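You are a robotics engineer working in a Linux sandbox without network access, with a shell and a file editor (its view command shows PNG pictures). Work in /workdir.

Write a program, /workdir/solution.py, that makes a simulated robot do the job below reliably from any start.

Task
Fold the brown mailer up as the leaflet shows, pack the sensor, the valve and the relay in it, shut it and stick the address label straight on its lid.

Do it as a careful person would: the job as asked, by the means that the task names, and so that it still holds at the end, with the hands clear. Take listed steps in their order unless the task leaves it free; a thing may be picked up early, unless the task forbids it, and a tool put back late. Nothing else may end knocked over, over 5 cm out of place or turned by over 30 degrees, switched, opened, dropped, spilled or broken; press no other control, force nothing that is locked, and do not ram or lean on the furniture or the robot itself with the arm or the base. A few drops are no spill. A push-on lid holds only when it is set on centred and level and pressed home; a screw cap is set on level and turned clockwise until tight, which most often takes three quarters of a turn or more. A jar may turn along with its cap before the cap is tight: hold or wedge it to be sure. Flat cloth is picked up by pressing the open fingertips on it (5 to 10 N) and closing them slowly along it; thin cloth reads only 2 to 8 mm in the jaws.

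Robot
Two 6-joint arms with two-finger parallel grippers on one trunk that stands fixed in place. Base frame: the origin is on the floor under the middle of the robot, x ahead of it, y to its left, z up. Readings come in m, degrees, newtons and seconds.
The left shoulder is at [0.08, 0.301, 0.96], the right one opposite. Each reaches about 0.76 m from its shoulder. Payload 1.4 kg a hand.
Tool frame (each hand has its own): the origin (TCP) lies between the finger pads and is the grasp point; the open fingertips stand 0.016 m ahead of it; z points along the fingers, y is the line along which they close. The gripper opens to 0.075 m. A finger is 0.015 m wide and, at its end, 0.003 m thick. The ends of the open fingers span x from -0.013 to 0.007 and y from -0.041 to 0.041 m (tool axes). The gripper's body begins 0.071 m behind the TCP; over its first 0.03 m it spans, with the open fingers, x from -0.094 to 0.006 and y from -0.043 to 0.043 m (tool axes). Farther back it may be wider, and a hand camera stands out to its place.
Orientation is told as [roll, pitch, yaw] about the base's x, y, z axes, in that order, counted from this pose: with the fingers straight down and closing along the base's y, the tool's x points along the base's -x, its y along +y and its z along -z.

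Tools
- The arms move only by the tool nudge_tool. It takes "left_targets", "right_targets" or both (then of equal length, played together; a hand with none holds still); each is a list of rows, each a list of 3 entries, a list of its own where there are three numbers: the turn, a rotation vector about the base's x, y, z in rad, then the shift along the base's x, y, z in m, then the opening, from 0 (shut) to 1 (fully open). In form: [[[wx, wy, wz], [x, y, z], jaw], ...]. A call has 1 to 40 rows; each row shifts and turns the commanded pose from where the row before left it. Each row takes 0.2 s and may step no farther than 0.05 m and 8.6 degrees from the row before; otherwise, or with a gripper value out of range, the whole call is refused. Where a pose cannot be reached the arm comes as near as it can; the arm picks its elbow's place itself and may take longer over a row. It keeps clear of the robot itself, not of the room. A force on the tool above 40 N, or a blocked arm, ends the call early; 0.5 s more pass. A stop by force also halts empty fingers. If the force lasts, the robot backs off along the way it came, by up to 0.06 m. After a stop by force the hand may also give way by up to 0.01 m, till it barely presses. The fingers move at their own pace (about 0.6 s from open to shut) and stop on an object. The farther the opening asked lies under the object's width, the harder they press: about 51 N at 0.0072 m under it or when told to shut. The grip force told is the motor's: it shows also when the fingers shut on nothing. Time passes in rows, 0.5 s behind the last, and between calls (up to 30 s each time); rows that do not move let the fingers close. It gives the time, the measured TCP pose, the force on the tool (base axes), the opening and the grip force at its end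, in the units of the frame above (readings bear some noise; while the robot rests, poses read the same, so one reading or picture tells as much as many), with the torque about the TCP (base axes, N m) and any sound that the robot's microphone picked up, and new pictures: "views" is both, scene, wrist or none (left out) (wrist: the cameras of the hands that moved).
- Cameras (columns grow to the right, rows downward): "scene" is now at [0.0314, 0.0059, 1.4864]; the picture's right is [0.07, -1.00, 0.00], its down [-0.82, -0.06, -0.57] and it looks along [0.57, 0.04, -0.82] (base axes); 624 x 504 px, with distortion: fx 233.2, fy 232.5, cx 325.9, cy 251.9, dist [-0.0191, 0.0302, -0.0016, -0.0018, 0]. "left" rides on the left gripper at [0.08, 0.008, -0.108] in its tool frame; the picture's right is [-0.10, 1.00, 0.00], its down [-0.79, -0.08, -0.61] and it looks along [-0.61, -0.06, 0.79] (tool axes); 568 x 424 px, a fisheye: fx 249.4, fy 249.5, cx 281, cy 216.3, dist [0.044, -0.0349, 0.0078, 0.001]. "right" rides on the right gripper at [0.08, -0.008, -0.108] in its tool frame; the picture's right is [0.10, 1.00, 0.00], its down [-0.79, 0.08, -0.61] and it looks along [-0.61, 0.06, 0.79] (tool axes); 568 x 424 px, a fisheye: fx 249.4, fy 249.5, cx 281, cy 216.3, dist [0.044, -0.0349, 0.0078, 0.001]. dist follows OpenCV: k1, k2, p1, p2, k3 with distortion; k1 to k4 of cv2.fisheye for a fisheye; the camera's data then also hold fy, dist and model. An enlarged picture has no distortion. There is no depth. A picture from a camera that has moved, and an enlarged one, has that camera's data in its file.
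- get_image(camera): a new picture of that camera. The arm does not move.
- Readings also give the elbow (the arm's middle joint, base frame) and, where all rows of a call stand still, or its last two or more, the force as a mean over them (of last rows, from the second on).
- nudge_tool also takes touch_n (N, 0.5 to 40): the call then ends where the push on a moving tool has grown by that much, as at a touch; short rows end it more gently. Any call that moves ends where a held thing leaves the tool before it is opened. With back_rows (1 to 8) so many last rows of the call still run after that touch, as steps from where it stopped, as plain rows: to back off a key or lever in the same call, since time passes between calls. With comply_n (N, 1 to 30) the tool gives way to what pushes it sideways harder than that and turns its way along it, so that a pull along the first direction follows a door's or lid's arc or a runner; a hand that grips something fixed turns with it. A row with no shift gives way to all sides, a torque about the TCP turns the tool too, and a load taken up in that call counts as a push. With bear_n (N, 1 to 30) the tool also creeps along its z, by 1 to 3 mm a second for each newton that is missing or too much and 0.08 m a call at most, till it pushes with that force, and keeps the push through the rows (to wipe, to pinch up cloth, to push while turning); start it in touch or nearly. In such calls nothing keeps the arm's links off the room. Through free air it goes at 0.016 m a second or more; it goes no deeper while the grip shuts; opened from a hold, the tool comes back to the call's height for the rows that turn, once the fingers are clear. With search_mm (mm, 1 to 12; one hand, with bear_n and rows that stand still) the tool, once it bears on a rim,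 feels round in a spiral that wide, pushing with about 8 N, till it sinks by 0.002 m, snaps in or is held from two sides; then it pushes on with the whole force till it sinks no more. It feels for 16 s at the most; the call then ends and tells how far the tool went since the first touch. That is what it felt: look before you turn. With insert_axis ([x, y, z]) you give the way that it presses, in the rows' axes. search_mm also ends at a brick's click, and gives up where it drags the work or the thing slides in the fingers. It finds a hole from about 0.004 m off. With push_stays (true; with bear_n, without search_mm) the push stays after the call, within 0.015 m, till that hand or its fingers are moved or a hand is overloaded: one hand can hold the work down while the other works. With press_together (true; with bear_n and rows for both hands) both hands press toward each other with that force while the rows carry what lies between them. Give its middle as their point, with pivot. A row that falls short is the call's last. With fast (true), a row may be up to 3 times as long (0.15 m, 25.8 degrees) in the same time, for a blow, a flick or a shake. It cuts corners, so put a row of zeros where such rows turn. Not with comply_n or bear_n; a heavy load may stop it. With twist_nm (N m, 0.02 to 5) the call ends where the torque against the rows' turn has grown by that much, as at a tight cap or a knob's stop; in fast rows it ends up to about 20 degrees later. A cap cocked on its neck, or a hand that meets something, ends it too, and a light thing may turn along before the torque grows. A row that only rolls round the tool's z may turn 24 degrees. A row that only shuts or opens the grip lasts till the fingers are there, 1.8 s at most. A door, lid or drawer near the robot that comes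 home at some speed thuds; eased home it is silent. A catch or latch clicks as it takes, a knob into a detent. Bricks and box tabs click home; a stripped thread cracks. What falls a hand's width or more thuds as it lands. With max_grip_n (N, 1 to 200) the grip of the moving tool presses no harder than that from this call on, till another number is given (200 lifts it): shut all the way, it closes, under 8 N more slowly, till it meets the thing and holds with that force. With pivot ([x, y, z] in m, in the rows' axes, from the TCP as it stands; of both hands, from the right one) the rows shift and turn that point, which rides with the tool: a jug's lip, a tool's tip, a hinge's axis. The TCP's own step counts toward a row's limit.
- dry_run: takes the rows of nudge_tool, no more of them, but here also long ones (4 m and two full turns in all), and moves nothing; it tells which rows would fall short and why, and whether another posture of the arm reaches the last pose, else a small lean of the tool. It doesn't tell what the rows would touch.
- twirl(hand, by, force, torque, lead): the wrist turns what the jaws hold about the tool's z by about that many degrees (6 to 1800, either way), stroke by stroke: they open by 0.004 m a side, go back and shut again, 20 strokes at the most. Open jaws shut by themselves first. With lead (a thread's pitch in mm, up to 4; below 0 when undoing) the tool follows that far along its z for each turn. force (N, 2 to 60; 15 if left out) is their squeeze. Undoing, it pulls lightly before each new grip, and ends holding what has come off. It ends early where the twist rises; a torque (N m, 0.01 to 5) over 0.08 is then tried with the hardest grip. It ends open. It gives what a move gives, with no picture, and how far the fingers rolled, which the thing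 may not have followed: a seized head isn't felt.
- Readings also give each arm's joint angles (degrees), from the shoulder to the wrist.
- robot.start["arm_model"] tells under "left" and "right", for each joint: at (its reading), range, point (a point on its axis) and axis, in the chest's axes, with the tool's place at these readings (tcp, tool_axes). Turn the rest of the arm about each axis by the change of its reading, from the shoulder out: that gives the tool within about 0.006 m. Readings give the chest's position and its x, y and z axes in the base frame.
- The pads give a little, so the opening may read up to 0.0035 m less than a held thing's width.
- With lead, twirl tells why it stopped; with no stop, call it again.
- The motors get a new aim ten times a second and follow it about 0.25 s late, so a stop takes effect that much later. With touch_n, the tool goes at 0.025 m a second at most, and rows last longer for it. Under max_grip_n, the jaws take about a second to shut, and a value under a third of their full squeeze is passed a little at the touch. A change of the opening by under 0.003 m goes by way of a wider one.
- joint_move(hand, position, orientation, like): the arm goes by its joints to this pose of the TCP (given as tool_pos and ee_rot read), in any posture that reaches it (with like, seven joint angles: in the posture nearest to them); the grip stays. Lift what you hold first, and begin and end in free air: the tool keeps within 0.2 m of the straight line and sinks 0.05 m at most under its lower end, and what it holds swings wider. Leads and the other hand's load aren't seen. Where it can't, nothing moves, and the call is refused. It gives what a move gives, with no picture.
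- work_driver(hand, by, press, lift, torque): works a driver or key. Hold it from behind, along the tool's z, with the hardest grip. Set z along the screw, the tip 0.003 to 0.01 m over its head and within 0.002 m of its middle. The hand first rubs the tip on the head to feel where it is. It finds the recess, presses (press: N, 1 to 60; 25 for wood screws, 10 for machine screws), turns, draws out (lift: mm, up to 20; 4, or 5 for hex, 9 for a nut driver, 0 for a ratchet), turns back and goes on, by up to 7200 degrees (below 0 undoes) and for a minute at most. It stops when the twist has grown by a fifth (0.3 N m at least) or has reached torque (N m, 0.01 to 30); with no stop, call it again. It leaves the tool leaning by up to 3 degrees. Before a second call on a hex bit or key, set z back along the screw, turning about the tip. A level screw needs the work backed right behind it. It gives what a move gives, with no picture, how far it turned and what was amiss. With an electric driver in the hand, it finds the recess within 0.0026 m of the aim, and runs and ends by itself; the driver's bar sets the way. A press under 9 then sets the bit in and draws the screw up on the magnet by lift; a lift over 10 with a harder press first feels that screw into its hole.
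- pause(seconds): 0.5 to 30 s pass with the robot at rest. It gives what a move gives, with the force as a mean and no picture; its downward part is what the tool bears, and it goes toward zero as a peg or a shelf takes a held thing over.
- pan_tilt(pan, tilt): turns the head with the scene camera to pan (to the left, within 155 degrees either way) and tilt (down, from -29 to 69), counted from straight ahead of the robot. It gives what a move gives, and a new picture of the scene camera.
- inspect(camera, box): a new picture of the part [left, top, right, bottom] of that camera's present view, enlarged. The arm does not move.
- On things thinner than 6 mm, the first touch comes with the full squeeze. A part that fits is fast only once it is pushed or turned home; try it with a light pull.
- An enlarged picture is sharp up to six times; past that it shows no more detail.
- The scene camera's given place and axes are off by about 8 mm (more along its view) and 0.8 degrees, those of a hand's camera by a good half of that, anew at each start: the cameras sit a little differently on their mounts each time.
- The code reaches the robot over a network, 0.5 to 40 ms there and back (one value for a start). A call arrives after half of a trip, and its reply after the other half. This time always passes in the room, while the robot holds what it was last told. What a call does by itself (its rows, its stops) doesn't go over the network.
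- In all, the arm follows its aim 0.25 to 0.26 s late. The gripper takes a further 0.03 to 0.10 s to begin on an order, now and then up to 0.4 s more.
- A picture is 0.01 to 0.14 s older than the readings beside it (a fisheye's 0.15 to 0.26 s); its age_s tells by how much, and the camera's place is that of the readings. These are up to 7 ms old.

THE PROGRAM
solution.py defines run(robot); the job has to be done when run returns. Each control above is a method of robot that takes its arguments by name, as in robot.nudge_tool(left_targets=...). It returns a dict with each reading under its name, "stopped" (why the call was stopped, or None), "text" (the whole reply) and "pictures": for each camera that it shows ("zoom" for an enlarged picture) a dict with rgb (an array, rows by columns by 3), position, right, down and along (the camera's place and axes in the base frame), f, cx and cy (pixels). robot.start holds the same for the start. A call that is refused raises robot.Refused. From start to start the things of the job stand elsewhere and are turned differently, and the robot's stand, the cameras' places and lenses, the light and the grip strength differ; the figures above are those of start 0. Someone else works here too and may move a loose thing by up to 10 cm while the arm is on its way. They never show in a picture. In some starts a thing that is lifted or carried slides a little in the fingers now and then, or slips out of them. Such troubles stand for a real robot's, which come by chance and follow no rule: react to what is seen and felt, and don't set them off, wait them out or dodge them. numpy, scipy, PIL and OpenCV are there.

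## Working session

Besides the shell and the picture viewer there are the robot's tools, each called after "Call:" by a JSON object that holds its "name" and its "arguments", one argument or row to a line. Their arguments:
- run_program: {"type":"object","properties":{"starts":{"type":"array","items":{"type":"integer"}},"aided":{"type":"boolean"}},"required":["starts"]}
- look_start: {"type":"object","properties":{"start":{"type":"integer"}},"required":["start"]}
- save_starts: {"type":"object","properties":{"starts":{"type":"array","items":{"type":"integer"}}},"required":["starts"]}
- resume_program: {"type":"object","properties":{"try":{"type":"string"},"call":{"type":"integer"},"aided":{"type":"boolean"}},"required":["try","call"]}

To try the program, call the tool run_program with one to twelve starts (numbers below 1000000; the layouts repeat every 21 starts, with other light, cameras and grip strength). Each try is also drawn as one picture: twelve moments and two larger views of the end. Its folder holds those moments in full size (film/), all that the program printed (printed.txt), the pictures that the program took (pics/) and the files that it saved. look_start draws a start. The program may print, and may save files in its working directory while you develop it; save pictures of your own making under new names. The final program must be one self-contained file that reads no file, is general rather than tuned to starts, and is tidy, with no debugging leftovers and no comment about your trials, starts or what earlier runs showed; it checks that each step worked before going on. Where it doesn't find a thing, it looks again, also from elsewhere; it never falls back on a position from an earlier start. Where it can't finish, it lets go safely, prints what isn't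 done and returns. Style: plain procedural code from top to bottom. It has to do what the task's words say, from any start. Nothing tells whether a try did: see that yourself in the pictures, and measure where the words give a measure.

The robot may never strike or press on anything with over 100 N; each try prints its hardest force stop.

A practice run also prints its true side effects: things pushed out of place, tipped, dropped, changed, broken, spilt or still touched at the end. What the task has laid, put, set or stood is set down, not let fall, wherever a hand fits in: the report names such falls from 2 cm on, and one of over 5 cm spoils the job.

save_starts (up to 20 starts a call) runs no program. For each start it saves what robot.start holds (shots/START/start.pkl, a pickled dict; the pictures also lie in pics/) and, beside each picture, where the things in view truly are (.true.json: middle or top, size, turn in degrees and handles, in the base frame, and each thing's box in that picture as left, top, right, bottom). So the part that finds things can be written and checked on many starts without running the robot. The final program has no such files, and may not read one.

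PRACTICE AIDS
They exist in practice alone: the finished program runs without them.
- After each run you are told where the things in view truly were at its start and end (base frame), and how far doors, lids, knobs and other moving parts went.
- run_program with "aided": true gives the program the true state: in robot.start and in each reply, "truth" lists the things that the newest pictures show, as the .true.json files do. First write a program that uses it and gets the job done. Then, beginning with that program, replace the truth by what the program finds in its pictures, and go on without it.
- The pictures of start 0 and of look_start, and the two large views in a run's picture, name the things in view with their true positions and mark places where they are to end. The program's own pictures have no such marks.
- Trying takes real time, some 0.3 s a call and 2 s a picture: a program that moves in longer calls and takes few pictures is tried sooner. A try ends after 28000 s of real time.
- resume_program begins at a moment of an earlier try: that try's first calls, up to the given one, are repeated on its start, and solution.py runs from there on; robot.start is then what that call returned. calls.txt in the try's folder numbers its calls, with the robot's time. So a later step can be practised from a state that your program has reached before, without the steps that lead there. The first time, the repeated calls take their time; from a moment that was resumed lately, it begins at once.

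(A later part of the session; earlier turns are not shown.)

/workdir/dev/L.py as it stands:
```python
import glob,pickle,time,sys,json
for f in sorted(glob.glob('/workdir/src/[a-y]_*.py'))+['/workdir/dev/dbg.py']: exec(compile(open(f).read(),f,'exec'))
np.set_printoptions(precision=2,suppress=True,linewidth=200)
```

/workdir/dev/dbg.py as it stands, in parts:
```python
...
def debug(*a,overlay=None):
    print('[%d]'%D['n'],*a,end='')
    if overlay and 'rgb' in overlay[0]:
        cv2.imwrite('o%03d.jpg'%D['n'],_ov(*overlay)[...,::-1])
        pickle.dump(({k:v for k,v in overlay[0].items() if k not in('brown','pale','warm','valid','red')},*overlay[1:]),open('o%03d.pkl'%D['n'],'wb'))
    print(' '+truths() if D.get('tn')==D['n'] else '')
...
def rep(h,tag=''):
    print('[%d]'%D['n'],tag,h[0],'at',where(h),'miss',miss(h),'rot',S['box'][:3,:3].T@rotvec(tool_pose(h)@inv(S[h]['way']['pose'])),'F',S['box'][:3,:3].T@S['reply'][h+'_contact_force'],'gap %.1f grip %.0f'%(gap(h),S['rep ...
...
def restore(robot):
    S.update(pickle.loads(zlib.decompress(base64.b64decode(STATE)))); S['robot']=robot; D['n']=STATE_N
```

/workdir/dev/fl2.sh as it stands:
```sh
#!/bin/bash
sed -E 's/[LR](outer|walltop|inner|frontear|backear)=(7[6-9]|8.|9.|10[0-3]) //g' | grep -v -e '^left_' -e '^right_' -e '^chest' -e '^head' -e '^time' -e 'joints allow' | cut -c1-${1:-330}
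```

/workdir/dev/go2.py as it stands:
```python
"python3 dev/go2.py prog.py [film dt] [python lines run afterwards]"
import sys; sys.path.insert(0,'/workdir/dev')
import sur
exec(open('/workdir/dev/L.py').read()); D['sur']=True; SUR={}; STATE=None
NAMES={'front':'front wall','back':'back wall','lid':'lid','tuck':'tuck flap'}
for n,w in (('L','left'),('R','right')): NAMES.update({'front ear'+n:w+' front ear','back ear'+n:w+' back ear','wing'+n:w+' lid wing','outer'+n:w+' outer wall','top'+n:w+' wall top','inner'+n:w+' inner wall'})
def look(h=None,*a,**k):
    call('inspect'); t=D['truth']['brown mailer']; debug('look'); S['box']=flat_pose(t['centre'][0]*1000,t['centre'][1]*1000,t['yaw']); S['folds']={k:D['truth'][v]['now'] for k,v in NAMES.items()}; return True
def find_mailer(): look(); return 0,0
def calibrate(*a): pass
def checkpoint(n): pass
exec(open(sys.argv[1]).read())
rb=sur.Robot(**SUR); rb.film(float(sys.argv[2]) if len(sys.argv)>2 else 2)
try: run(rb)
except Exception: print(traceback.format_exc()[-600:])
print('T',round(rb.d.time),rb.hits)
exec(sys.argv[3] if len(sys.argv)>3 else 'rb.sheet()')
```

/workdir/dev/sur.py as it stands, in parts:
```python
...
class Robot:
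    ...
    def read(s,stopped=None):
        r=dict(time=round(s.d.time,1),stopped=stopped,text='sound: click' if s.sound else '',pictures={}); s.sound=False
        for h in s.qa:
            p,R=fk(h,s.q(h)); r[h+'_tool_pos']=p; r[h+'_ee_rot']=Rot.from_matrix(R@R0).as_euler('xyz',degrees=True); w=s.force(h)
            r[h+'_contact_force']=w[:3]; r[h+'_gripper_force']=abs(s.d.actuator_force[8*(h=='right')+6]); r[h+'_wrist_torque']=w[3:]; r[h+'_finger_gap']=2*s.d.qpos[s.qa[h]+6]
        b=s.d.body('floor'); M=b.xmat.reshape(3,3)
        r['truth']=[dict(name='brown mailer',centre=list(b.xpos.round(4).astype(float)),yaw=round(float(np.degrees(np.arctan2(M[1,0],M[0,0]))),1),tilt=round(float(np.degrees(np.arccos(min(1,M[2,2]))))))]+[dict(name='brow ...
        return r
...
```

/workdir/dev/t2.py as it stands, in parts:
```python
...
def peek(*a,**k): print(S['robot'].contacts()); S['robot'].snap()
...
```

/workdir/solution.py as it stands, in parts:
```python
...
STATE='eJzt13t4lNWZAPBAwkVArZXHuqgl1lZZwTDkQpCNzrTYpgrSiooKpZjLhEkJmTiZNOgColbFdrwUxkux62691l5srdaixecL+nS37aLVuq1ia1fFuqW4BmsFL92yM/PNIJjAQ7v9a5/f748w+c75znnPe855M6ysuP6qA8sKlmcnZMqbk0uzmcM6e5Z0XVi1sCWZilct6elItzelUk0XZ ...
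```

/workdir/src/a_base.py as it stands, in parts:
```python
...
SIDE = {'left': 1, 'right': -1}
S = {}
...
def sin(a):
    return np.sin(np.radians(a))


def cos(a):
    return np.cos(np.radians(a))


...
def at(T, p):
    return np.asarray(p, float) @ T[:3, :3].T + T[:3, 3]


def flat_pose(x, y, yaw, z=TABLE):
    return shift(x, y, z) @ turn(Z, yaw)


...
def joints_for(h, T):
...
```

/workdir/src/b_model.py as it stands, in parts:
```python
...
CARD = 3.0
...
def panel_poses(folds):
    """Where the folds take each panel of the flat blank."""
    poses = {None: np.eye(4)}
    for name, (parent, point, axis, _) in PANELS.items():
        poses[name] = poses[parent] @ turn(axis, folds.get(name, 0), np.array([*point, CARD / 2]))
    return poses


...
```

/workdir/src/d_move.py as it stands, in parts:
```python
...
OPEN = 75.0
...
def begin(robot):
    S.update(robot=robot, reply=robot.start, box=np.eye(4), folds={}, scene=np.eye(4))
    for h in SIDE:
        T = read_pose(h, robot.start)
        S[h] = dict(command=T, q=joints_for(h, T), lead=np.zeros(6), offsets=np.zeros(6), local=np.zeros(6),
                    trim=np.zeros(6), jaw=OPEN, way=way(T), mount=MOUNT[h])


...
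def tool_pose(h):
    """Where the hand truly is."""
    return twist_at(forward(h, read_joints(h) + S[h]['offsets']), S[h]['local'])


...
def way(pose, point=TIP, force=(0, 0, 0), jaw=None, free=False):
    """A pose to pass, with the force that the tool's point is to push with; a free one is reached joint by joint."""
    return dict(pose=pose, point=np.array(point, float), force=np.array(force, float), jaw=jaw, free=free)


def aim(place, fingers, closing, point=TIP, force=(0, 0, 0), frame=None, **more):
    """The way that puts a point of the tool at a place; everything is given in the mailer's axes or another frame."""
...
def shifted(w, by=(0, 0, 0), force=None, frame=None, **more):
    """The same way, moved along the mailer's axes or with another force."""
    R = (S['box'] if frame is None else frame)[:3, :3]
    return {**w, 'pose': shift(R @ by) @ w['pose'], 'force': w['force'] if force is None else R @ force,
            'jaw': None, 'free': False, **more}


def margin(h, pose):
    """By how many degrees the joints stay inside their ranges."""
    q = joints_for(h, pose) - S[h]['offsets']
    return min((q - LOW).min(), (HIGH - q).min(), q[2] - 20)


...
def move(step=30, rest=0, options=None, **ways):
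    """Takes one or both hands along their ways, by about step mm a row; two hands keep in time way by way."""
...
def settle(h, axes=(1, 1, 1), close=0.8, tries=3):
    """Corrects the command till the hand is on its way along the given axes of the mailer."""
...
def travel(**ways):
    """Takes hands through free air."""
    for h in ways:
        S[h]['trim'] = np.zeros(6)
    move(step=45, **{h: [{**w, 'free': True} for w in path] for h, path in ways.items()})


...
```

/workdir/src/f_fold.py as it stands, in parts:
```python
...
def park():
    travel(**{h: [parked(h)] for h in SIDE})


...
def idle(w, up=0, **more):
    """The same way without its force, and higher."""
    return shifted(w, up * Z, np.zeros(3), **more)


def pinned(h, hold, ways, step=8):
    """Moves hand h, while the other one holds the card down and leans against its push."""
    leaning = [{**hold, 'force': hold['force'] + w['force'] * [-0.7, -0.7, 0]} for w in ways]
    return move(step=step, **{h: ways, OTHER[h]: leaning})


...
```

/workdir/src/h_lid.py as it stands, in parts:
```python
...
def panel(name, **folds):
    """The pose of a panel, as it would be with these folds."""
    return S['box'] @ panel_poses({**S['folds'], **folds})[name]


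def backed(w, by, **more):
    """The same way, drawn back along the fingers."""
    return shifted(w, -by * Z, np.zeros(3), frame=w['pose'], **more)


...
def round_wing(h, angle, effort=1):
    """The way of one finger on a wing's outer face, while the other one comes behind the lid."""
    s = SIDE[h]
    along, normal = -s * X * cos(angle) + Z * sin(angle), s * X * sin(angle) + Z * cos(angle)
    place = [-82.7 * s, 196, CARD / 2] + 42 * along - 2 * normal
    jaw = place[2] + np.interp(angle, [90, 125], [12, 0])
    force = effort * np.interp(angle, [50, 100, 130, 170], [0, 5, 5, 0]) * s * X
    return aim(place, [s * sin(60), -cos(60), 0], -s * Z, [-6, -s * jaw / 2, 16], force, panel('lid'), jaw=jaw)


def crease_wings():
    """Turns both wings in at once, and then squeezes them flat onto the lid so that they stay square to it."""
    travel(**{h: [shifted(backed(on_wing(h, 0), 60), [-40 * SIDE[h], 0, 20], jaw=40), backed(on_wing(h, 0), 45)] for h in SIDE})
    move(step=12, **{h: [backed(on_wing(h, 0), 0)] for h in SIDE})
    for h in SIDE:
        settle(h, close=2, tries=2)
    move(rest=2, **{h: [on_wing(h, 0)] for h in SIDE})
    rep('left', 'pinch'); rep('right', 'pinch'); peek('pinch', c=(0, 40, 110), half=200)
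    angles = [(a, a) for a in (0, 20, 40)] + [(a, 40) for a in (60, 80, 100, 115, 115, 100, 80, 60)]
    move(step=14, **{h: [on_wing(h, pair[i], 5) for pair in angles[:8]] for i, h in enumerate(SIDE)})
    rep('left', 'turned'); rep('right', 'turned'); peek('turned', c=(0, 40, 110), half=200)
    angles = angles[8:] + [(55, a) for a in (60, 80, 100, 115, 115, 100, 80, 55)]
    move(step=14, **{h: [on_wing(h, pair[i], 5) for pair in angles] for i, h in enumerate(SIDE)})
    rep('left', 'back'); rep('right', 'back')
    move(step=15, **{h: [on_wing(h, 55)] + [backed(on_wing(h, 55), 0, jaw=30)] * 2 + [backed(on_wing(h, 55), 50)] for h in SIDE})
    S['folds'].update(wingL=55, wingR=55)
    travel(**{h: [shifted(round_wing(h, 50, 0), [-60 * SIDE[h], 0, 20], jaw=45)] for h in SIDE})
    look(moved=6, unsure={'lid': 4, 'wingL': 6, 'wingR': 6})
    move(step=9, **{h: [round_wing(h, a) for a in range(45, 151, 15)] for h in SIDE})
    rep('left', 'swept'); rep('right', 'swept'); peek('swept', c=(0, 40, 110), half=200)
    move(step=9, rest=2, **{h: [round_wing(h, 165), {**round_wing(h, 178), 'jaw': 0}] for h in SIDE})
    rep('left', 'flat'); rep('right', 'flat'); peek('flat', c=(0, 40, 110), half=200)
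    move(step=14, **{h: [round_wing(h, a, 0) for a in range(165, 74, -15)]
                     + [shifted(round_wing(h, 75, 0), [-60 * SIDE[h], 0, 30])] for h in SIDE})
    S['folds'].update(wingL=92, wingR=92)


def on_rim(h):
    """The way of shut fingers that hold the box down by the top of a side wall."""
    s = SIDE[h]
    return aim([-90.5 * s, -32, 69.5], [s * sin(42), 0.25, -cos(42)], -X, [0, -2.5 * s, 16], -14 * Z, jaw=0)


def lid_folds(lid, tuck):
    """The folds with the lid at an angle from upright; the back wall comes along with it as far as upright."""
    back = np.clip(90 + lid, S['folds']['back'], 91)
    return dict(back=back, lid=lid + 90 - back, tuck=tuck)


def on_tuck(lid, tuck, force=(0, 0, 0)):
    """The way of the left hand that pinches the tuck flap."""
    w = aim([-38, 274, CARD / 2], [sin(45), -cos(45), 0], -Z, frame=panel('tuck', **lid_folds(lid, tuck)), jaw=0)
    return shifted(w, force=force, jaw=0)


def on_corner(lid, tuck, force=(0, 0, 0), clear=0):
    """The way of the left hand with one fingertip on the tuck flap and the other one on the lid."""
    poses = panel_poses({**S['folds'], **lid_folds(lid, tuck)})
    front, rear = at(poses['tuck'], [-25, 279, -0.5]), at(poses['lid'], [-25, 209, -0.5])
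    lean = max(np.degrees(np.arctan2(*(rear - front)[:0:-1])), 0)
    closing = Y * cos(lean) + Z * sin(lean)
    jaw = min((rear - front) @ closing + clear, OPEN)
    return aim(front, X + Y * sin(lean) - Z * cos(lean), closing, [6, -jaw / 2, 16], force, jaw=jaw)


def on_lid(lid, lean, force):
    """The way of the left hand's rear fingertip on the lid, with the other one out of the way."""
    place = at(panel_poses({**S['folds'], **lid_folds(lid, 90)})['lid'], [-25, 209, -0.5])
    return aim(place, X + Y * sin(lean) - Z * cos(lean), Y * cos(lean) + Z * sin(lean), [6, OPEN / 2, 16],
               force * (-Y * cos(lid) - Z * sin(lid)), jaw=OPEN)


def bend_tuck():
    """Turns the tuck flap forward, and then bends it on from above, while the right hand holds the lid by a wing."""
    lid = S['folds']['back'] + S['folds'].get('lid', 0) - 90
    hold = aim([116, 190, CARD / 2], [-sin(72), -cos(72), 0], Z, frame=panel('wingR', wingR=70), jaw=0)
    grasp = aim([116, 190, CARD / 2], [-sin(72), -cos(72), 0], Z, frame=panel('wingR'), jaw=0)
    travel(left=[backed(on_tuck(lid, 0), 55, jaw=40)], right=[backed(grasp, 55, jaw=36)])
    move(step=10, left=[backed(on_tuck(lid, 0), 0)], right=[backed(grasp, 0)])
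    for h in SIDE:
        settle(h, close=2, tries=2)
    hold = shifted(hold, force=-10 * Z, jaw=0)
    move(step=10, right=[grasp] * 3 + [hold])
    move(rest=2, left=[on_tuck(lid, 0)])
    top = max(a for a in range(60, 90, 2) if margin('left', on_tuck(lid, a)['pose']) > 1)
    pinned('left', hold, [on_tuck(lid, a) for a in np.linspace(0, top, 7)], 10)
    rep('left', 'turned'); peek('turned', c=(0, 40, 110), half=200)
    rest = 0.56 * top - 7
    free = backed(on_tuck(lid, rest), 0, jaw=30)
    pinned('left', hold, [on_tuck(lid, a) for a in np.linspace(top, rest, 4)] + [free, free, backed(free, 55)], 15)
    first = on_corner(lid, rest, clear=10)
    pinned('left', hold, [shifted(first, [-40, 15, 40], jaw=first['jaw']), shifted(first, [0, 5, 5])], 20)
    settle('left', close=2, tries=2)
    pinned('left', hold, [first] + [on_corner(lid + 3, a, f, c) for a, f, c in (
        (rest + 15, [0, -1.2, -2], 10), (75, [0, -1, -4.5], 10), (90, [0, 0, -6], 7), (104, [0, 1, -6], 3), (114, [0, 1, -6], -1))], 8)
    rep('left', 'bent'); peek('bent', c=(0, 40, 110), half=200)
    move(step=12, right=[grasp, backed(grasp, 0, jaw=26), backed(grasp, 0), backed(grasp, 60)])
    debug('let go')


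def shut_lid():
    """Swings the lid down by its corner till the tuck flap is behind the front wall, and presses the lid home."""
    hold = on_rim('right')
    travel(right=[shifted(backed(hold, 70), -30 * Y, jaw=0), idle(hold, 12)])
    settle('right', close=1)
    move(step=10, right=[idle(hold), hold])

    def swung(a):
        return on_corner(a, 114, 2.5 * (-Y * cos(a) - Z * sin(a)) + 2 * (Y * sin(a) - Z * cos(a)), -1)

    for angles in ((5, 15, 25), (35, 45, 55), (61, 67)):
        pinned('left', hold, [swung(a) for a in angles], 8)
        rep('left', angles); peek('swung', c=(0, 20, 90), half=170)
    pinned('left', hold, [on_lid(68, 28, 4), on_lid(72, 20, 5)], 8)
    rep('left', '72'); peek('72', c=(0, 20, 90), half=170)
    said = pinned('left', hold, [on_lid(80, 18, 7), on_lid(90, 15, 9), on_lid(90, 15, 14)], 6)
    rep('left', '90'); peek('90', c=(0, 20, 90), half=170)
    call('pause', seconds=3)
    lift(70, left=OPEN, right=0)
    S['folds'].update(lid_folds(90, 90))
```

```bash
cd /workdir; python3 - <<'E'
s=open('/workdir/src/h_lid.py').read()
s=s.replace("place = [-82.7 * s, 196, CARD / 2] + 42 * along - 2 * normal","place = [-82.7 * s, 190, CARD / 2] + 30 * along - 2 * normal")
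s=s.replace("np.interp(angle, [50, 100, 130, 170], [0, 5, 5, 0])","np.interp(angle, [50, 100, 130, 170], [0, 6, 6, 0])")
s=s.replace("return aim(place, [s * sin(60), -cos(60), 0]","return aim(place, [s * sin(70), -cos(70), 0]")
a=s.index("    move(step=14, **{h: [round_wing(h, a, 0) for a in range(165"); b=s.index("def on_rim(")
s=s[:a]+'''    hold = shifted(way(tool_pose('right'), jaw=0), force=-10 * Z, jaw=0)
    S['right']['trim'] = np.zeros(6)
    move(step=14, left=[round_wing('left', 178, 0)] + off_wing('left'), right=[hold])
    S['folds'].update(wingL=93, wingR=178)
    return hold


def off_wing(h):
    return [round_wing(h, a, 0) for a in (165, 145, 125, 105)] + [
        shifted(round_wing(h, 90, 0), [-15 * SIDE[h], -25, 0], jaw=OPEN), shifted(round_wing(h, 90, 0), [-70 * SIDE[h], -25, 20])]


'''+s[b:]
a=s.index("def bend_tuck("); b=s.index("    move(rest=2, left=[on_tuck(lid, 0)])")
s=s[:a]+'''def bend_tuck(hold):
    """Turns the tuck flap forward, and then bends it on from above, while the right hand holds the lid."""
    look(moved=5, unsure={'lid': 4})
    lid = S['folds']['back'] + S['folds'].get('lid', 0) - 90
    travel(left=[shifted(backed(on_tuck(lid, 0), 55), -50 * X, jaw=40), backed(on_tuck(lid, 0), 50)])
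    move(step=10, left=[backed(on_tuck(lid, 0), 0)])
    settle('left', close=2, tries=2)
'''+s[b:]
s=s.replace("(104, [0, 1, -6], 3), (114, [0, 1, -6], -1))], 8)","(100, [0, 0.5, -6], 3), (108, [0, 1, -6], 0))], 8)")
s=s.replace("    move(step=12, right=[grasp, backed(grasp, 0, jaw=26), backed(grasp, 0), backed(grasp, 60)])\n","    move(step=14, right=[idle(hold, jaw=0)] + off_wing('right'))\n")
open('/workdir/src/h_lid.py','w').write(s)
E
cat > dev/e24.py <<'E'
A={'front wall':90,'back wall':84}
for n in('left','right'): A.update({n+' '+k:90 for k in('back ear','front ear','outer wall','wall top','inner wall')})
SUR=dict(pose=(0.39,0.0,-89),angles=A)
def run(robot):
    if STATE: restore(robot)
    else: begin(robot); look(); park()
    look(moved=4,unsure={'back':3,'lid':3})
    hold=crease_wings(); checkpoint('wings')
    bend_tuck(hold); checkpoint('bent')
    shut_lid(); park(); peek('end')
E
python3 dev/go2.py dev/e24.py 0.5 "rb.frames=[f for f in rb.frames if float(f[2])>27]; rb.sheet(views=((-30,15),),n=30,cols=6,W=260,H=220,sc=600,c=(0.38,0,0.87))" | dev/fl2.sh 700
```

```text
[1] look | front=90 back=83 box[390.   0. 742.] y-89 t0
[3] look | front=90 back=83 box[-0.  1.  2.] y0 t0
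[6] pinch l at [-115.98   74.9   135.64] miss [0.02 0.03 0.07] rot [0.02 0.02 0.01] F [ 1.08  4.28 -3.27] gap 1.8 grip 51
[6] pinch r at [115.97  75.03 135.6 ] miss [-0.03  0.16  0.04] rot [ 0.03  0.   -0.02] F [-0.72  4.32 -3.33] gap 1.8 grip 51
[7] pinch | front=90 back=83 box[-4.  0.  2.] y0 t0
[8] turned l at [-71.06  46.42 137.32] miss [-2.43  1.52 -1.82] rot [ 0.37 -0.53  0.98] F [-3.91 -2.62  7.71] gap 1.8 grip 51
[8] turned r at [111.12  55.47 137.27] miss [ 2.91  1.85 -0.83] rot [ 1.33 -1.52 -0.31] F [-1.91  4.69  1.48] gap 1.5 grip 51
[9] turned | front=90 back=83 lid=3 Llidwing=113 Rlidwing=43 box[1. 5. 2.] y2 t0
[10] back l at [-104.91   51.48  135.6 ] miss [-3.11  3.69 -3.2 ] rot [ 0.8   1.73 -0.8 ] F [-1.36 -2.62  6.6 ] gap 1.6 grip 51
[10] back r at [101.57  45.45 137.1 ] miss [-0.23 -2.34 -1.7 ] rot [ 0.4  -1.59  1.59] F [ 2.4  -8.07 10.89] gap 1.7 grip 51
[13] look | front=90 back=84 Llidwing=56 Rlidwing=56 box[-6. 11.  2.] y3 t0
[14] swept l at [-75.04  67.94 132.48] miss [-17.32  10.97  -1.07] rot [-0.38  1.72  3.3 ] F [-15.44  -5.55   6.78] gap 19.5 grip 9
[14] swept r at [ 78.05  65.18 132.6 ] miss [20.33  8.21 -0.95] rot [-0.43 -2.11 -2.9 ] F [13.7  -5.94  6.03] gap 19.4 grip 8
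[15] swept | front=90 back=82 lid=4 Llidwing=112 Rlidwing=112 box[1. 4. 5.] y-1 t4
[16] flat l at [-76.85  89.44 131.82] miss [-24.06  18.86  -0.21] rot [0.28 2.76 4.88] F [-13.57  -4.18   7.35] gap 2.9 grip 51
[16] flat r at [ 81.87  84.05 130.11] miss [29.08 13.47 -1.92] rot [ 0.19 -3.64 -4.07] F [12.51 -5.36  6.68] gap 2.3 grip 51
[17] flat | front=90 back=82 lid=2 Llidwing=151 Rlidwing=172 box[ 1. 13.  3.] y-2 t1
[19] look | front=90 back=82 Llidwing=87 Rlidwing=151 box[-9. 40.  1.] y-16 t0
[25] turned l at [-38.52  46.2  210.57] miss [-0.52 -2.1  24.82] rot [-15.74   1.93   0.02] F [-1.31 -1.11  3.26] gap -2.4 grip 33
[26] turned | front=90 back=84 Llidwing=87 Rlidwing=90 box[-29.  59.   1.] y-23 t0
[31] bent l at [-28.77  57.99 143.05] miss [ -3.77  23.93 -30.55] rot [-2.03  2.78  0.15] F [-1.39 -2.42  2.17] gap 39.0 grip 0
[32] bent | front=90 back=84 Llidwing=87 Rlidwing=90 box[-30.  68.   1.] y-19 t0
[33] let go | front=90 back=84 Llidwing=87 Rlidwing=90 box[-31.  72.   2.] y-17 t0
[36] (5, 15, 25) l at [-25.81  -8.98 159.58] miss [-0.81  9.51 17.74] rot [-17.03   4.05  -0.07] F [ 0.62  3.78 -2.54] gap 41.3 grip 0
[37] swung | front=90 back=84 Llidwing=87 Rlidwing=90 box[-34.  79.   1.] y-13 t0
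[38] (35, 45, 55) l at [-32.68 -60.92 113.14] miss [ -7.68 -14.99  19.57] rot [-22.02   4.87   0.88] F [ 1.22  4.75 -3.92] gap 41.3 grip 0
[39] swung | front=90 back=84 Llidwing=87 Rlidwing=90 box[-34.  81.   2.] y-12 t0
[40] (61, 67) l at [-33.47 -63.89  90.76] miss [ -8.47 -14.59  19.36] rot [-21.69   4.73   1.13] F [ 1.86  6.04 -5.13] gap 41.3 grip 0
[41] swung | front=90 back=84 Llidwing=87 Rlidwing=90 box[-35.  82.   1.] y-11 t0
[42] 72 l at [-36.23 -53.45  83.34] miss [-11.23 -31.09 -11.32] rot [-26.93   6.07   1.28] F [-0.84 -3.63  4.02] gap 75.0 grip 0
[43] 72 | front=90 back=84 Llidwing=87 Rlidwing=90 box[-35.  83.   2.] y-10 t0
[44] 90 l at [-51.18 -70.04  36.73] miss [-26.18 -42.91 -31.76] rot [-29.63  10.11   2.52] F [ 0.44 -1.39  4.3 ] gap 75.0 grip 0
[45] 90 | front=90 back=84 Llidwing=87 Rlidwing=90 box[-36.  85.   2.] y-9 t0
[49] end | front=90 back=84 Llidwing=87 Rlidwing=90 box[-40.  93.   2.] y-5 t0
T 91 {'LIMIT right q4': (1.5, 5), 'left finger / left lid wing': (15.7, 14), 'right finger / right lid wing': (26.7, 9), 'LIMIT left q4': (1.5, 73), 'LIMIT left q3': (1.5, 72)}
```

```bash
cd /workdir; cat > scratch/t.py <<'E'
exec(open('/workdir/dev/L.py').read())
for h in SIDE: S[h]=dict(offsets=np.zeros(6))
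for bx,yaw in ((380,-90),(415,-90),(400,-84),(400,-96)):
  S['box']=flat_pose(bx,0,yaw); S['folds']={'back':84}
  print('box',bx,yaw)
  for sl in (45,55,65,75):
    o=[]
    for sg in (-1,1):
      for x in (150,45):
        w=aim([-x,195,20],[sin(sl),-cos(sl),0],sg*Z,frame=panel('lid')); q=joints_for('left',w['pose'])
        o.append('%s x%d: m%.0f q4 %.0f q6 %.0f'%('up' if sg<0 else 'down',x,margin('left',w['pose']),q[3],q[5]))
    print('  ',sl,o)
E
python3 scratch/t.py
```

```text
box 380 -90
   45 ['up x150: m31 q4 57 q6 -79', 'up x45: m44 q4 44 q6 -59', 'down x150: m30 q4 54 q6 88', 'down x45: m8 q4 38 q6 110']
   55 ['up x150: m33 q4 55 q6 -83', 'up x45: m35 q4 33 q6 -58', 'down x150: m34 q4 53 q6 84', 'down x45: m7 q4 28 q6 111']
   65 ['up x150: m23 q4 55 q6 -89', 'up x45: m26 q4 20 q6 -55', 'down x150: m24 q4 53 q6 78', 'down x45: m3 q4 15 q6 115']
   75 ['up x150: m13 q4 60 q6 -98', 'up x45: m17 q4 -0 q6 -45', 'down x150: m15 q4 58 q6 70', 'down x45: m-9 q4 -8 q6 127']
box 415 -90
   45 ['up x150: m26 q4 62 q6 -80', 'up x45: m38 q4 50 q6 -62', 'down x150: m29 q4 59 q6 88', 'down x45: m10 q4 44 q6 108']
   55 ['up x150: m28 q4 60 q6 -84', 'up x45: m35 q4 40 q6 -61', 'down x150: m30 q4 58 q6 84', 'down x45: m9 q4 34 q6 109']
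   65 ['up x150: m23 q4 60 q6 -89', 'up x45: m25 q4 27 q6 -57', 'down x150: m24 q4 58 q6 79', 'down x45: m5 q4 22 q6 113']
   75 ['up x150: m13 q4 65 q6 -98', 'up x45: m16 q4 7 q6 -48', 'down x150: m14 q4 63 q6 71', 'down x45: m-6 q4 1 q6 124']
box 400 -84
   45 ['up x150: m38 q4 50 q6 -72', 'up x45: m46 q4 39 q6 -53', 'down x150: m23 q4 47 q6 95', 'down x45: m1 q4 31 q6 117']
   55 ['up x150: m33 q4 45 q6 -74', 'up x45: m37 q4 26 q6 -51', 'down x150: m25 q4 43 q6 93', 'down x45: m-1 q4 19 q6 119']
   65 ['up x150: m23 q4 41 q6 -77', 'up x45: m28 q4 10 q6 -46', 'down x150: m23 q4 39 q6 90', 'down x45: m-8 q4 2 q6 126']
   75 ['up x150: m13 q4 36 q6 -79', 'up x45: m20 q4 -14 q6 -34', 'down x150: m13 q4 35 q6 88', 'down x45: m-22 q4 -25 q6 140']
box 400 -96
   45 ['up x150: m18 q4 70 q6 -87', 'up x45: m31 q4 57 q6 -68', 'down x150: m20 q4 68 q6 81', 'down x45: m17 q4 51 q6 101']
   55 ['up x150: m17 q4 71 q6 -93', 'up x45: m34 q4 49 q6 -69', 'down x150: m19 q4 69 q6 76', 'down x45: m18 q4 45 q6 100']
   65 ['up x150: m13 q4 75 q6 -100', 'up x45: m24 q4 41 q6 -68', 'down x150: m15 q4 73 q6 69', 'down x45: m17 q4 37 q6 101']
   75 ['up x150: m2 q4 86 q6 -114', 'up x45: m14 q4 28 q6 -64', 'down x150: m6 q4 82 q6 58', 'down x45: m12 q4 25 q6 106']
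```

```bash
cd /workdir; python3 - <<'E'
s=open('/workdir/src/h_lid.py').read()
a=s.index("    place = [-82.7 * s, 190"); b=s.index("def crease_wings")
s=s[:a]+'''    place = [-82.7 * s, 186, CARD / 2] + 40 * along - 2 * normal
    jaw = place[2] + np.interp(angle, [90, 135], [12, 2])
    force = np.interp(angle, [50, 100, 140, 170], [0, 6, 6, 0]) * s * X + np.interp(angle, [50, 70, 100], [0, 1.5, 0]) * Z
    return aim(place, [s * sin(70), -cos(70), 0], -s * Z, [-6, -s * jaw / 2, 16], effort * force, panel('lid'), jaw=jaw)


'''+s[b:]
s=s.replace("for a in range(45, 151, 15)]","for a in range(45, 136, 15)]")
s=s.replace("[round_wing(h, 165), {**round_wing(h, 178), 'jaw': 0}]","[round_wing(h, 150), shifted(round_wing(h, 178), -12 * SIDE[h] * X, jaw=0)]")
s=s.replace("left=[round_wing('left', 178, 0)] + off_wing('left'), right=[hold]","left=[S['left']['way']] + off_wing('left'), right=[hold]")
s=s.replace("[round_wing(h, a, 0) for a in (165, 145, 125, 105)]","[shifted(round_wing(h, a, 0), -10 * SIDE[h] * X, jaw=round_wing(h, a)['jaw']) for a in (165, 145, 125, 105)]")
open('/workdir/src/h_lid.py','w').write(s)
E
python3 dev/go2.py dev/e24.py 0.5 "rb.frames=[f for f in rb.frames if float(f[2])>27]; rb.sheet(views=((-30,15),),n=30,cols=6,W=260,H=220,sc=600,c=(0.38,0,0.87))" | dev/fl2.sh 700 | tail -n +11
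```

```text
[13] look | front=90 back=84 Llidwing=56 Rlidwing=56 box[-6. 11.  2.] y3 t0
[14] swept l at [-56.31  43.73 130.88] miss [-0.48  0.08 -0.14] rot [-0.05  0.2   0.16] F [-10.12  -4.2    4.54] gap 33.2 grip 0
[14] swept r at [ 57.3   44.55 130.04] miss [ 1.47  0.91 -0.98] rot [ 0.09 -0.38 -0.22] F [ 4.7   4.73 -3.36] gap 33.2 grip 0
[15] swept | front=90 back=83 Llidwing=136 Rlidwing=134 box[-0. -2.  2.] y0 t0
[16] flat l at [-55.07  69.59 128.15] miss [-0.28 -0.19  0.07] rot [-0.14 -0.06  0.01] F [-2.37 -4.65  3.64] gap 2.2 grip 51
[16] flat r at [ 55.47  69.47 127.69] miss [ 0.68 -0.31 -0.39] rot [-0.17 -0.11 -0.07] F [ 1.62 -4.78  3.34] gap 2.2 grip 51
[17] flat | front=90 back=83 Llidwing=180 Rlidwing=180 box[-2. -1.  2.] y-0 t0
[19] look | front=90 back=83 Llidwing=94 Rlidwing=180 box[-2.  1.  1.] y-0 t0
[23] turned l at [-38.16  42.87 185.49] miss [-0.16 -0.6   0.07] rot [-0.25 -0.26 -0.05] F [-0.3   0.95  2.87] gap 1.5 grip 51
[24] turned | front=90 back=82 lid=5 tuckflap=86 Llidwing=94 Rlidwing=180 box[-0.  0.  3.] y0 t2
[29] bent l at [-26.52  36.34 179.67] miss [-1.52  6.78  6.78] rot [1.79 0.08 0.58] F [0.75 2.41 6.12] gap 39.6 grip 0
[30] bent | front=90 back=82 lid=5 tuckflap=96 Llidwing=94 Rlidwing=180 box[-2.  0.  3.] y0 t2
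[31] let go | front=90 back=82 lid=5 tuckflap=95 Llidwing=94 Rlidwing=94 box[6. 2. 1.] y0 t0
[34] (5, 15, 25) l at [-19.46 -30.15 166.78] miss [  5.54 -11.66  24.94] rot [-1.53 -3.07 -1.1 ] F [-3.21 -1.37 11.04] gap 41.1 grip 1
[35] swung | front=90 back=86 lid=33 tuckflap=64 Llidwing=94 Rlidwing=94 box[5. 4. 1.] y0 t0
[36] (35, 45, 55) l at [-20.57 -70.27  83.08] miss [  4.43 -24.33 -10.48] rot [-4.15  0.29 -4.04] F [-1.57 -5.52  9.03] gap 41.1 grip 1
[37] swung | front=90 back=82 lid=79 tuckflap=49 Llidwing=94 Rlidwing=94 box[7. 7. 1.] y-2 t0
[38] (61, 67) l at [-20.1  -66.04  61.84] miss [  4.9  -16.75  -9.55] rot [-2.63  0.62 -3.55] F [ 0.57 -3.44  6.34] gap 41.3 grip 0
[39] swung | front=90 back=82 lid=86 tuckflap=55 Llidwing=94 Rlidwing=98 box[8. 9. 1.] y-3 t0
[40] 72 l at [-18.78 -42.12  84.36] miss [  6.22 -19.77 -10.3 ] rot [-3.87 -0.26 -2.97] F [ 1.14 -2.93  3.93] gap 75.0 grip 0
[41] 72 | front=90 back=90 lid=81 tuckflap=48 Llidwing=94 Rlidwing=104 box[ 9. 12.  1.] y-4 t0
[42] 90 l at [-16.13 -39.95  74.27] miss [  8.87 -12.81   5.78] rot [-2.58 -2.52 -2.18] F [-10.86 -10.42  31.69] gap 74.9 grip 1
[43] 90 | front=90 back=89 lid=87 tuckflap=48 Llidwing=94 Rlidwing=114 box[12. 14.  1.] y-5 t0
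[47] end | front=90 back=87 lid=44 tuckflap=49 Llidwing=94 Rlidwing=94 box[-171.   35.    2.] y-13 t0
T 86 {'LIMIT right q4': (1.5, 5), 'left finger / left lid wing': (15.7, 14), 'right finger / right lid wing': (26.7, 9), 'lid / right finger': (17.5, 32), 'left finger / lid': (15.8, 32), 'left finger / tuck flap': (9.6, 42), 'BODY left j4': (15.4, 74), 'BLOCK left': (1.0, 78)}
```

```bash
cd /workdir; python3 - <<'E'
s=open('/workdir/src/h_lid.py').read()
a=s.index("def on_corner("); b=s.index("def on_lid(")
s=s[:a]+'''def on_corner(lid, tuck, force=(0, 0, 0), clear=0):
    """The way of the left hand with one fingertip on the tuck flap and the other one on the lid."""
    poses = panel_poses({**S['folds'], **lid_folds(lid, tuck)})
    front, rear = at(poses['tuck'], [-25, 279, -0.5]), at(poses['lid'], [-25, 199, -0.5])
    lean = max(np.degrees(np.arctan2(*(rear - front)[:0:-1])), -0.6 * np.clip(lid, 0, 30))
    closing = Y * cos(lean) + Z * sin(lean)
    jaw = min((rear - front) @ closing + clear, OPEN)
    return aim(front, 1.1 * X + Y * sin(lean) - Z * cos(lean), closing, [6, -jaw / 2, 16], force, jaw=jaw)


'''+s[b:]
s=s.replace("['lid'], [-25, 209, -0.5])\n    return aim(place, X + Y","['lid'], [-25, 199, -0.5])\n    return aim(place, 1.1 * X + Y")
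a=s.index("    pinned('left', hold, [first] + [on_corner(lid + 3"); b=s.index("    pinned('left', hold, [on_lid(68")
s=s[:a]+'''    pinned('left', hold, [first] + [on_corner(lid + 5, a, f, 10) for a, f in (
        (rest + 15, [0, -1.2, -2]), (75, [0, -1, -5]), (90, [0, 0, -7]), (105, [0, 1, -7.5]), (118, [0, 1.5, -7.5]))], 8)
    rep('left', 'bent'); peek('bent', c=(0, 40, 110), half=200)
    pinned('left', hold, [on_corner(lid + 3, a, clear=10) for a in (100, 80, 60)] + [shifted(first, [-30, 15, 30])], 15)
    move(step=14, right=[idle(hold, jaw=0)] + off_wing('right'), left=[shifted(first, [-120, 0, 50])])
    S['folds'].update(tuck=56, wingR=93)
    debug('let go')


def shut_lid():
    """Swings the lid down by its corner till the tuck flap is behind the front wall, and presses the lid home."""
    lid, tuck = S['folds']['back'] + S['folds'].get('lid', 0) - 90, S['folds']['tuck']
    hold, first = on_rim('right'), on_corner(lid, tuck, clear=6)
    travel(left=[shifted(first, [-40, 15, 40], jaw=first['jaw']), shifted(first, [0, 5, 8])],
           right=[shifted(backed(hold, 70), -30 * Y, jaw=0), idle(hold, 12)])
    for h in SIDE:
        settle(h, close=1.2)
    move(step=10, right=[idle(hold), hold])

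    def swung(lid, tuck, clear):
        return on_corner(lid, tuck, 2.4 * (-Y * cos(lid) - Z * sin(lid)) + 2.5 * (Y * sin(lid) - Z * cos(lid)), clear)

    for path in ([(lid + 10, tuck + 8, 6), (20, tuck + 15, 4), (30, tuck + 22, 1)], [(38, 90, 0), (45, 102, -1), (52, 112, -1)], [(60, 114, -1), (67, 112, -1)]):
        pinned('left', hold, [swung(*p) for p in path], 8)
        rep('left', path[-1]); peek('swung', c=(0, 20, 90), half=170)
'''+s[b:]
open('/workdir/src/h_lid.py','w').write(s)
E
cat > dev/e24.py <<'E'
A={'front wall':90,'back wall':84}
for n in('left','right'): A.update({n+' '+k:90 for k in('back ear','front ear','outer wall','wall top','inner wall')})
SUR=dict(pose=(0.395,0.0,-89),angles=A,mu_f=0.8)
def run(robot):
    if STATE: restore(robot)
    else: begin(robot); look(); park()
    look(moved=4,unsure={'back':3,'lid':3})
    hold=crease_wings(); checkpoint('wings')
    bend_tuck(hold); look(moved=6,unsure={'lid':4,'tuck':6}); checkpoint('bent')
    shut_lid(); park(); peek('end')
E
python3 dev/go2.py dev/e24.py 0.5 "rb.frames=[f for f in rb.frames if float(f[2])>57]; rb.sheet(views=((-70,15),),n=30,cols=6,W=260,H=220,sc=600,c=(0.38,0,0.87))" | dev/fl2.sh 700 | tail -n +18
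```

```text
[19] look | front=90 back=84 Llidwing=94 Rlidwing=180 box[-0. -1.  1.] y1 t0
[23] turned l at [-38.55  41.75 185.31] miss [-0.55 -0.54 -0.04] rot [-0.26 -0.25  0.06] F [-0.35  0.89  2.87] gap 1.6 grip 51
[24] turned | front=90 back=82 lid=4 tuckflap=86 Llidwing=94 Rlidwing=180 box[-2. -1.  2.] y1 t0
[27] bent l at [-25.63  30.97 170.06] miss [-0.63  5.95  5.08] rot [ 1.39 -0.26  0.44] F [-0.91 -2.8  12.45] gap 48.0 grip 1
[28] bent | front=90 back=82 lid=5 tuckflap=108 Llidwing=94 Rlidwing=180 box[-3. -3.  3.] y0 t2
[30] let go | front=90 back=84 tuckflap=54 Llidwing=94 Rlidwing=94 box[-23.   9.   2.] y-3 t0
[31] look | front=90 back=84 tuckflap=54 Llidwing=94 Rlidwing=94 box[-23.   9.   2.] y-3 t0
[34] (30, 75.7, 1) l at [-24.47 -40.08 161.32] miss [ 0.53 -1.39  4.14] rot [ 0.46 -0.02 -0.47] F [-0.85  1.05  9.02] gap 66.6 grip 1
[35] swung | front=90 back=91 lid=26 tuckflap=73 Llidwing=94 Rlidwing=94 box[-3.  4.  1.] y2 t0
[36] (52, 112, -1) l at [-24.39 -63.53  92.15] miss [  0.61 -17.82  -7.25] rot [-3.84  0.17 -1.32] F [ 4.82  2.95 -3.07] gap 47.2 grip 1
[37] swung | front=90 back=91 lid=65 tuckflap=75 Llidwing=94 Rlidwing=94 box[-3.  4.  1.] y2 t0
[38] (67, 112, -1) l at [-24.6  -66.26  62.08] miss [  0.4  -15.57  -9.38] rot [-3.36  0.44 -1.53] F [-0.43 -3.12  6.48] gap 47.1 grip 1
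[39] swung | front=90 back=91 lid=79 tuckflap=74 Llidwing=94 Rlidwing=94 box[-3.  4.  1.] y2 t0
[40] 72 l at [-28.07 -18.98  82.99] miss [-3.07 -6.13 -8.58] rot [-1.72  0.95  0.05] F [-0.36 -0.62  4.07] gap 75.1 grip 1
[41] 72 | front=90 back=91 lid=78 tuckflap=54 Llidwing=94 Rlidwing=94 box[-3.  4.  1.] y2 t0
[42] 90 l at [-34.43 -16.94  69.  ] miss [-9.43  0.19  0.51] rot [-1.33  0.38  1.45] F [-10.31  -6.45  28.29] gap 75.0 grip 0
[43] 90 | front=91 back=91 lid=88 tuckflap=41 Llidwing=94 Rlidwing=94 box[-8.  9.  1.] y2 t0
[47] end | front=90 back=87 lid=44 tuckflap=54 Llidwing=94 Rlidwing=94 box[-3. 14.  2.] y-0 t0
T 89 {'LIMIT right q4': (1.5, 5), 'left finger / left lid wing': (18.4, 14), 'right finger / right lid wing': (23.9, 8), 'left finger / lid': (7.3, 32), 'lid / right finger': (7.7, 32), 'left finger / tuck flap': (11.1, 43), 'right finger / tuck flap': (11.3, 56), 'BLOCK left': (1.0, 81)}
```

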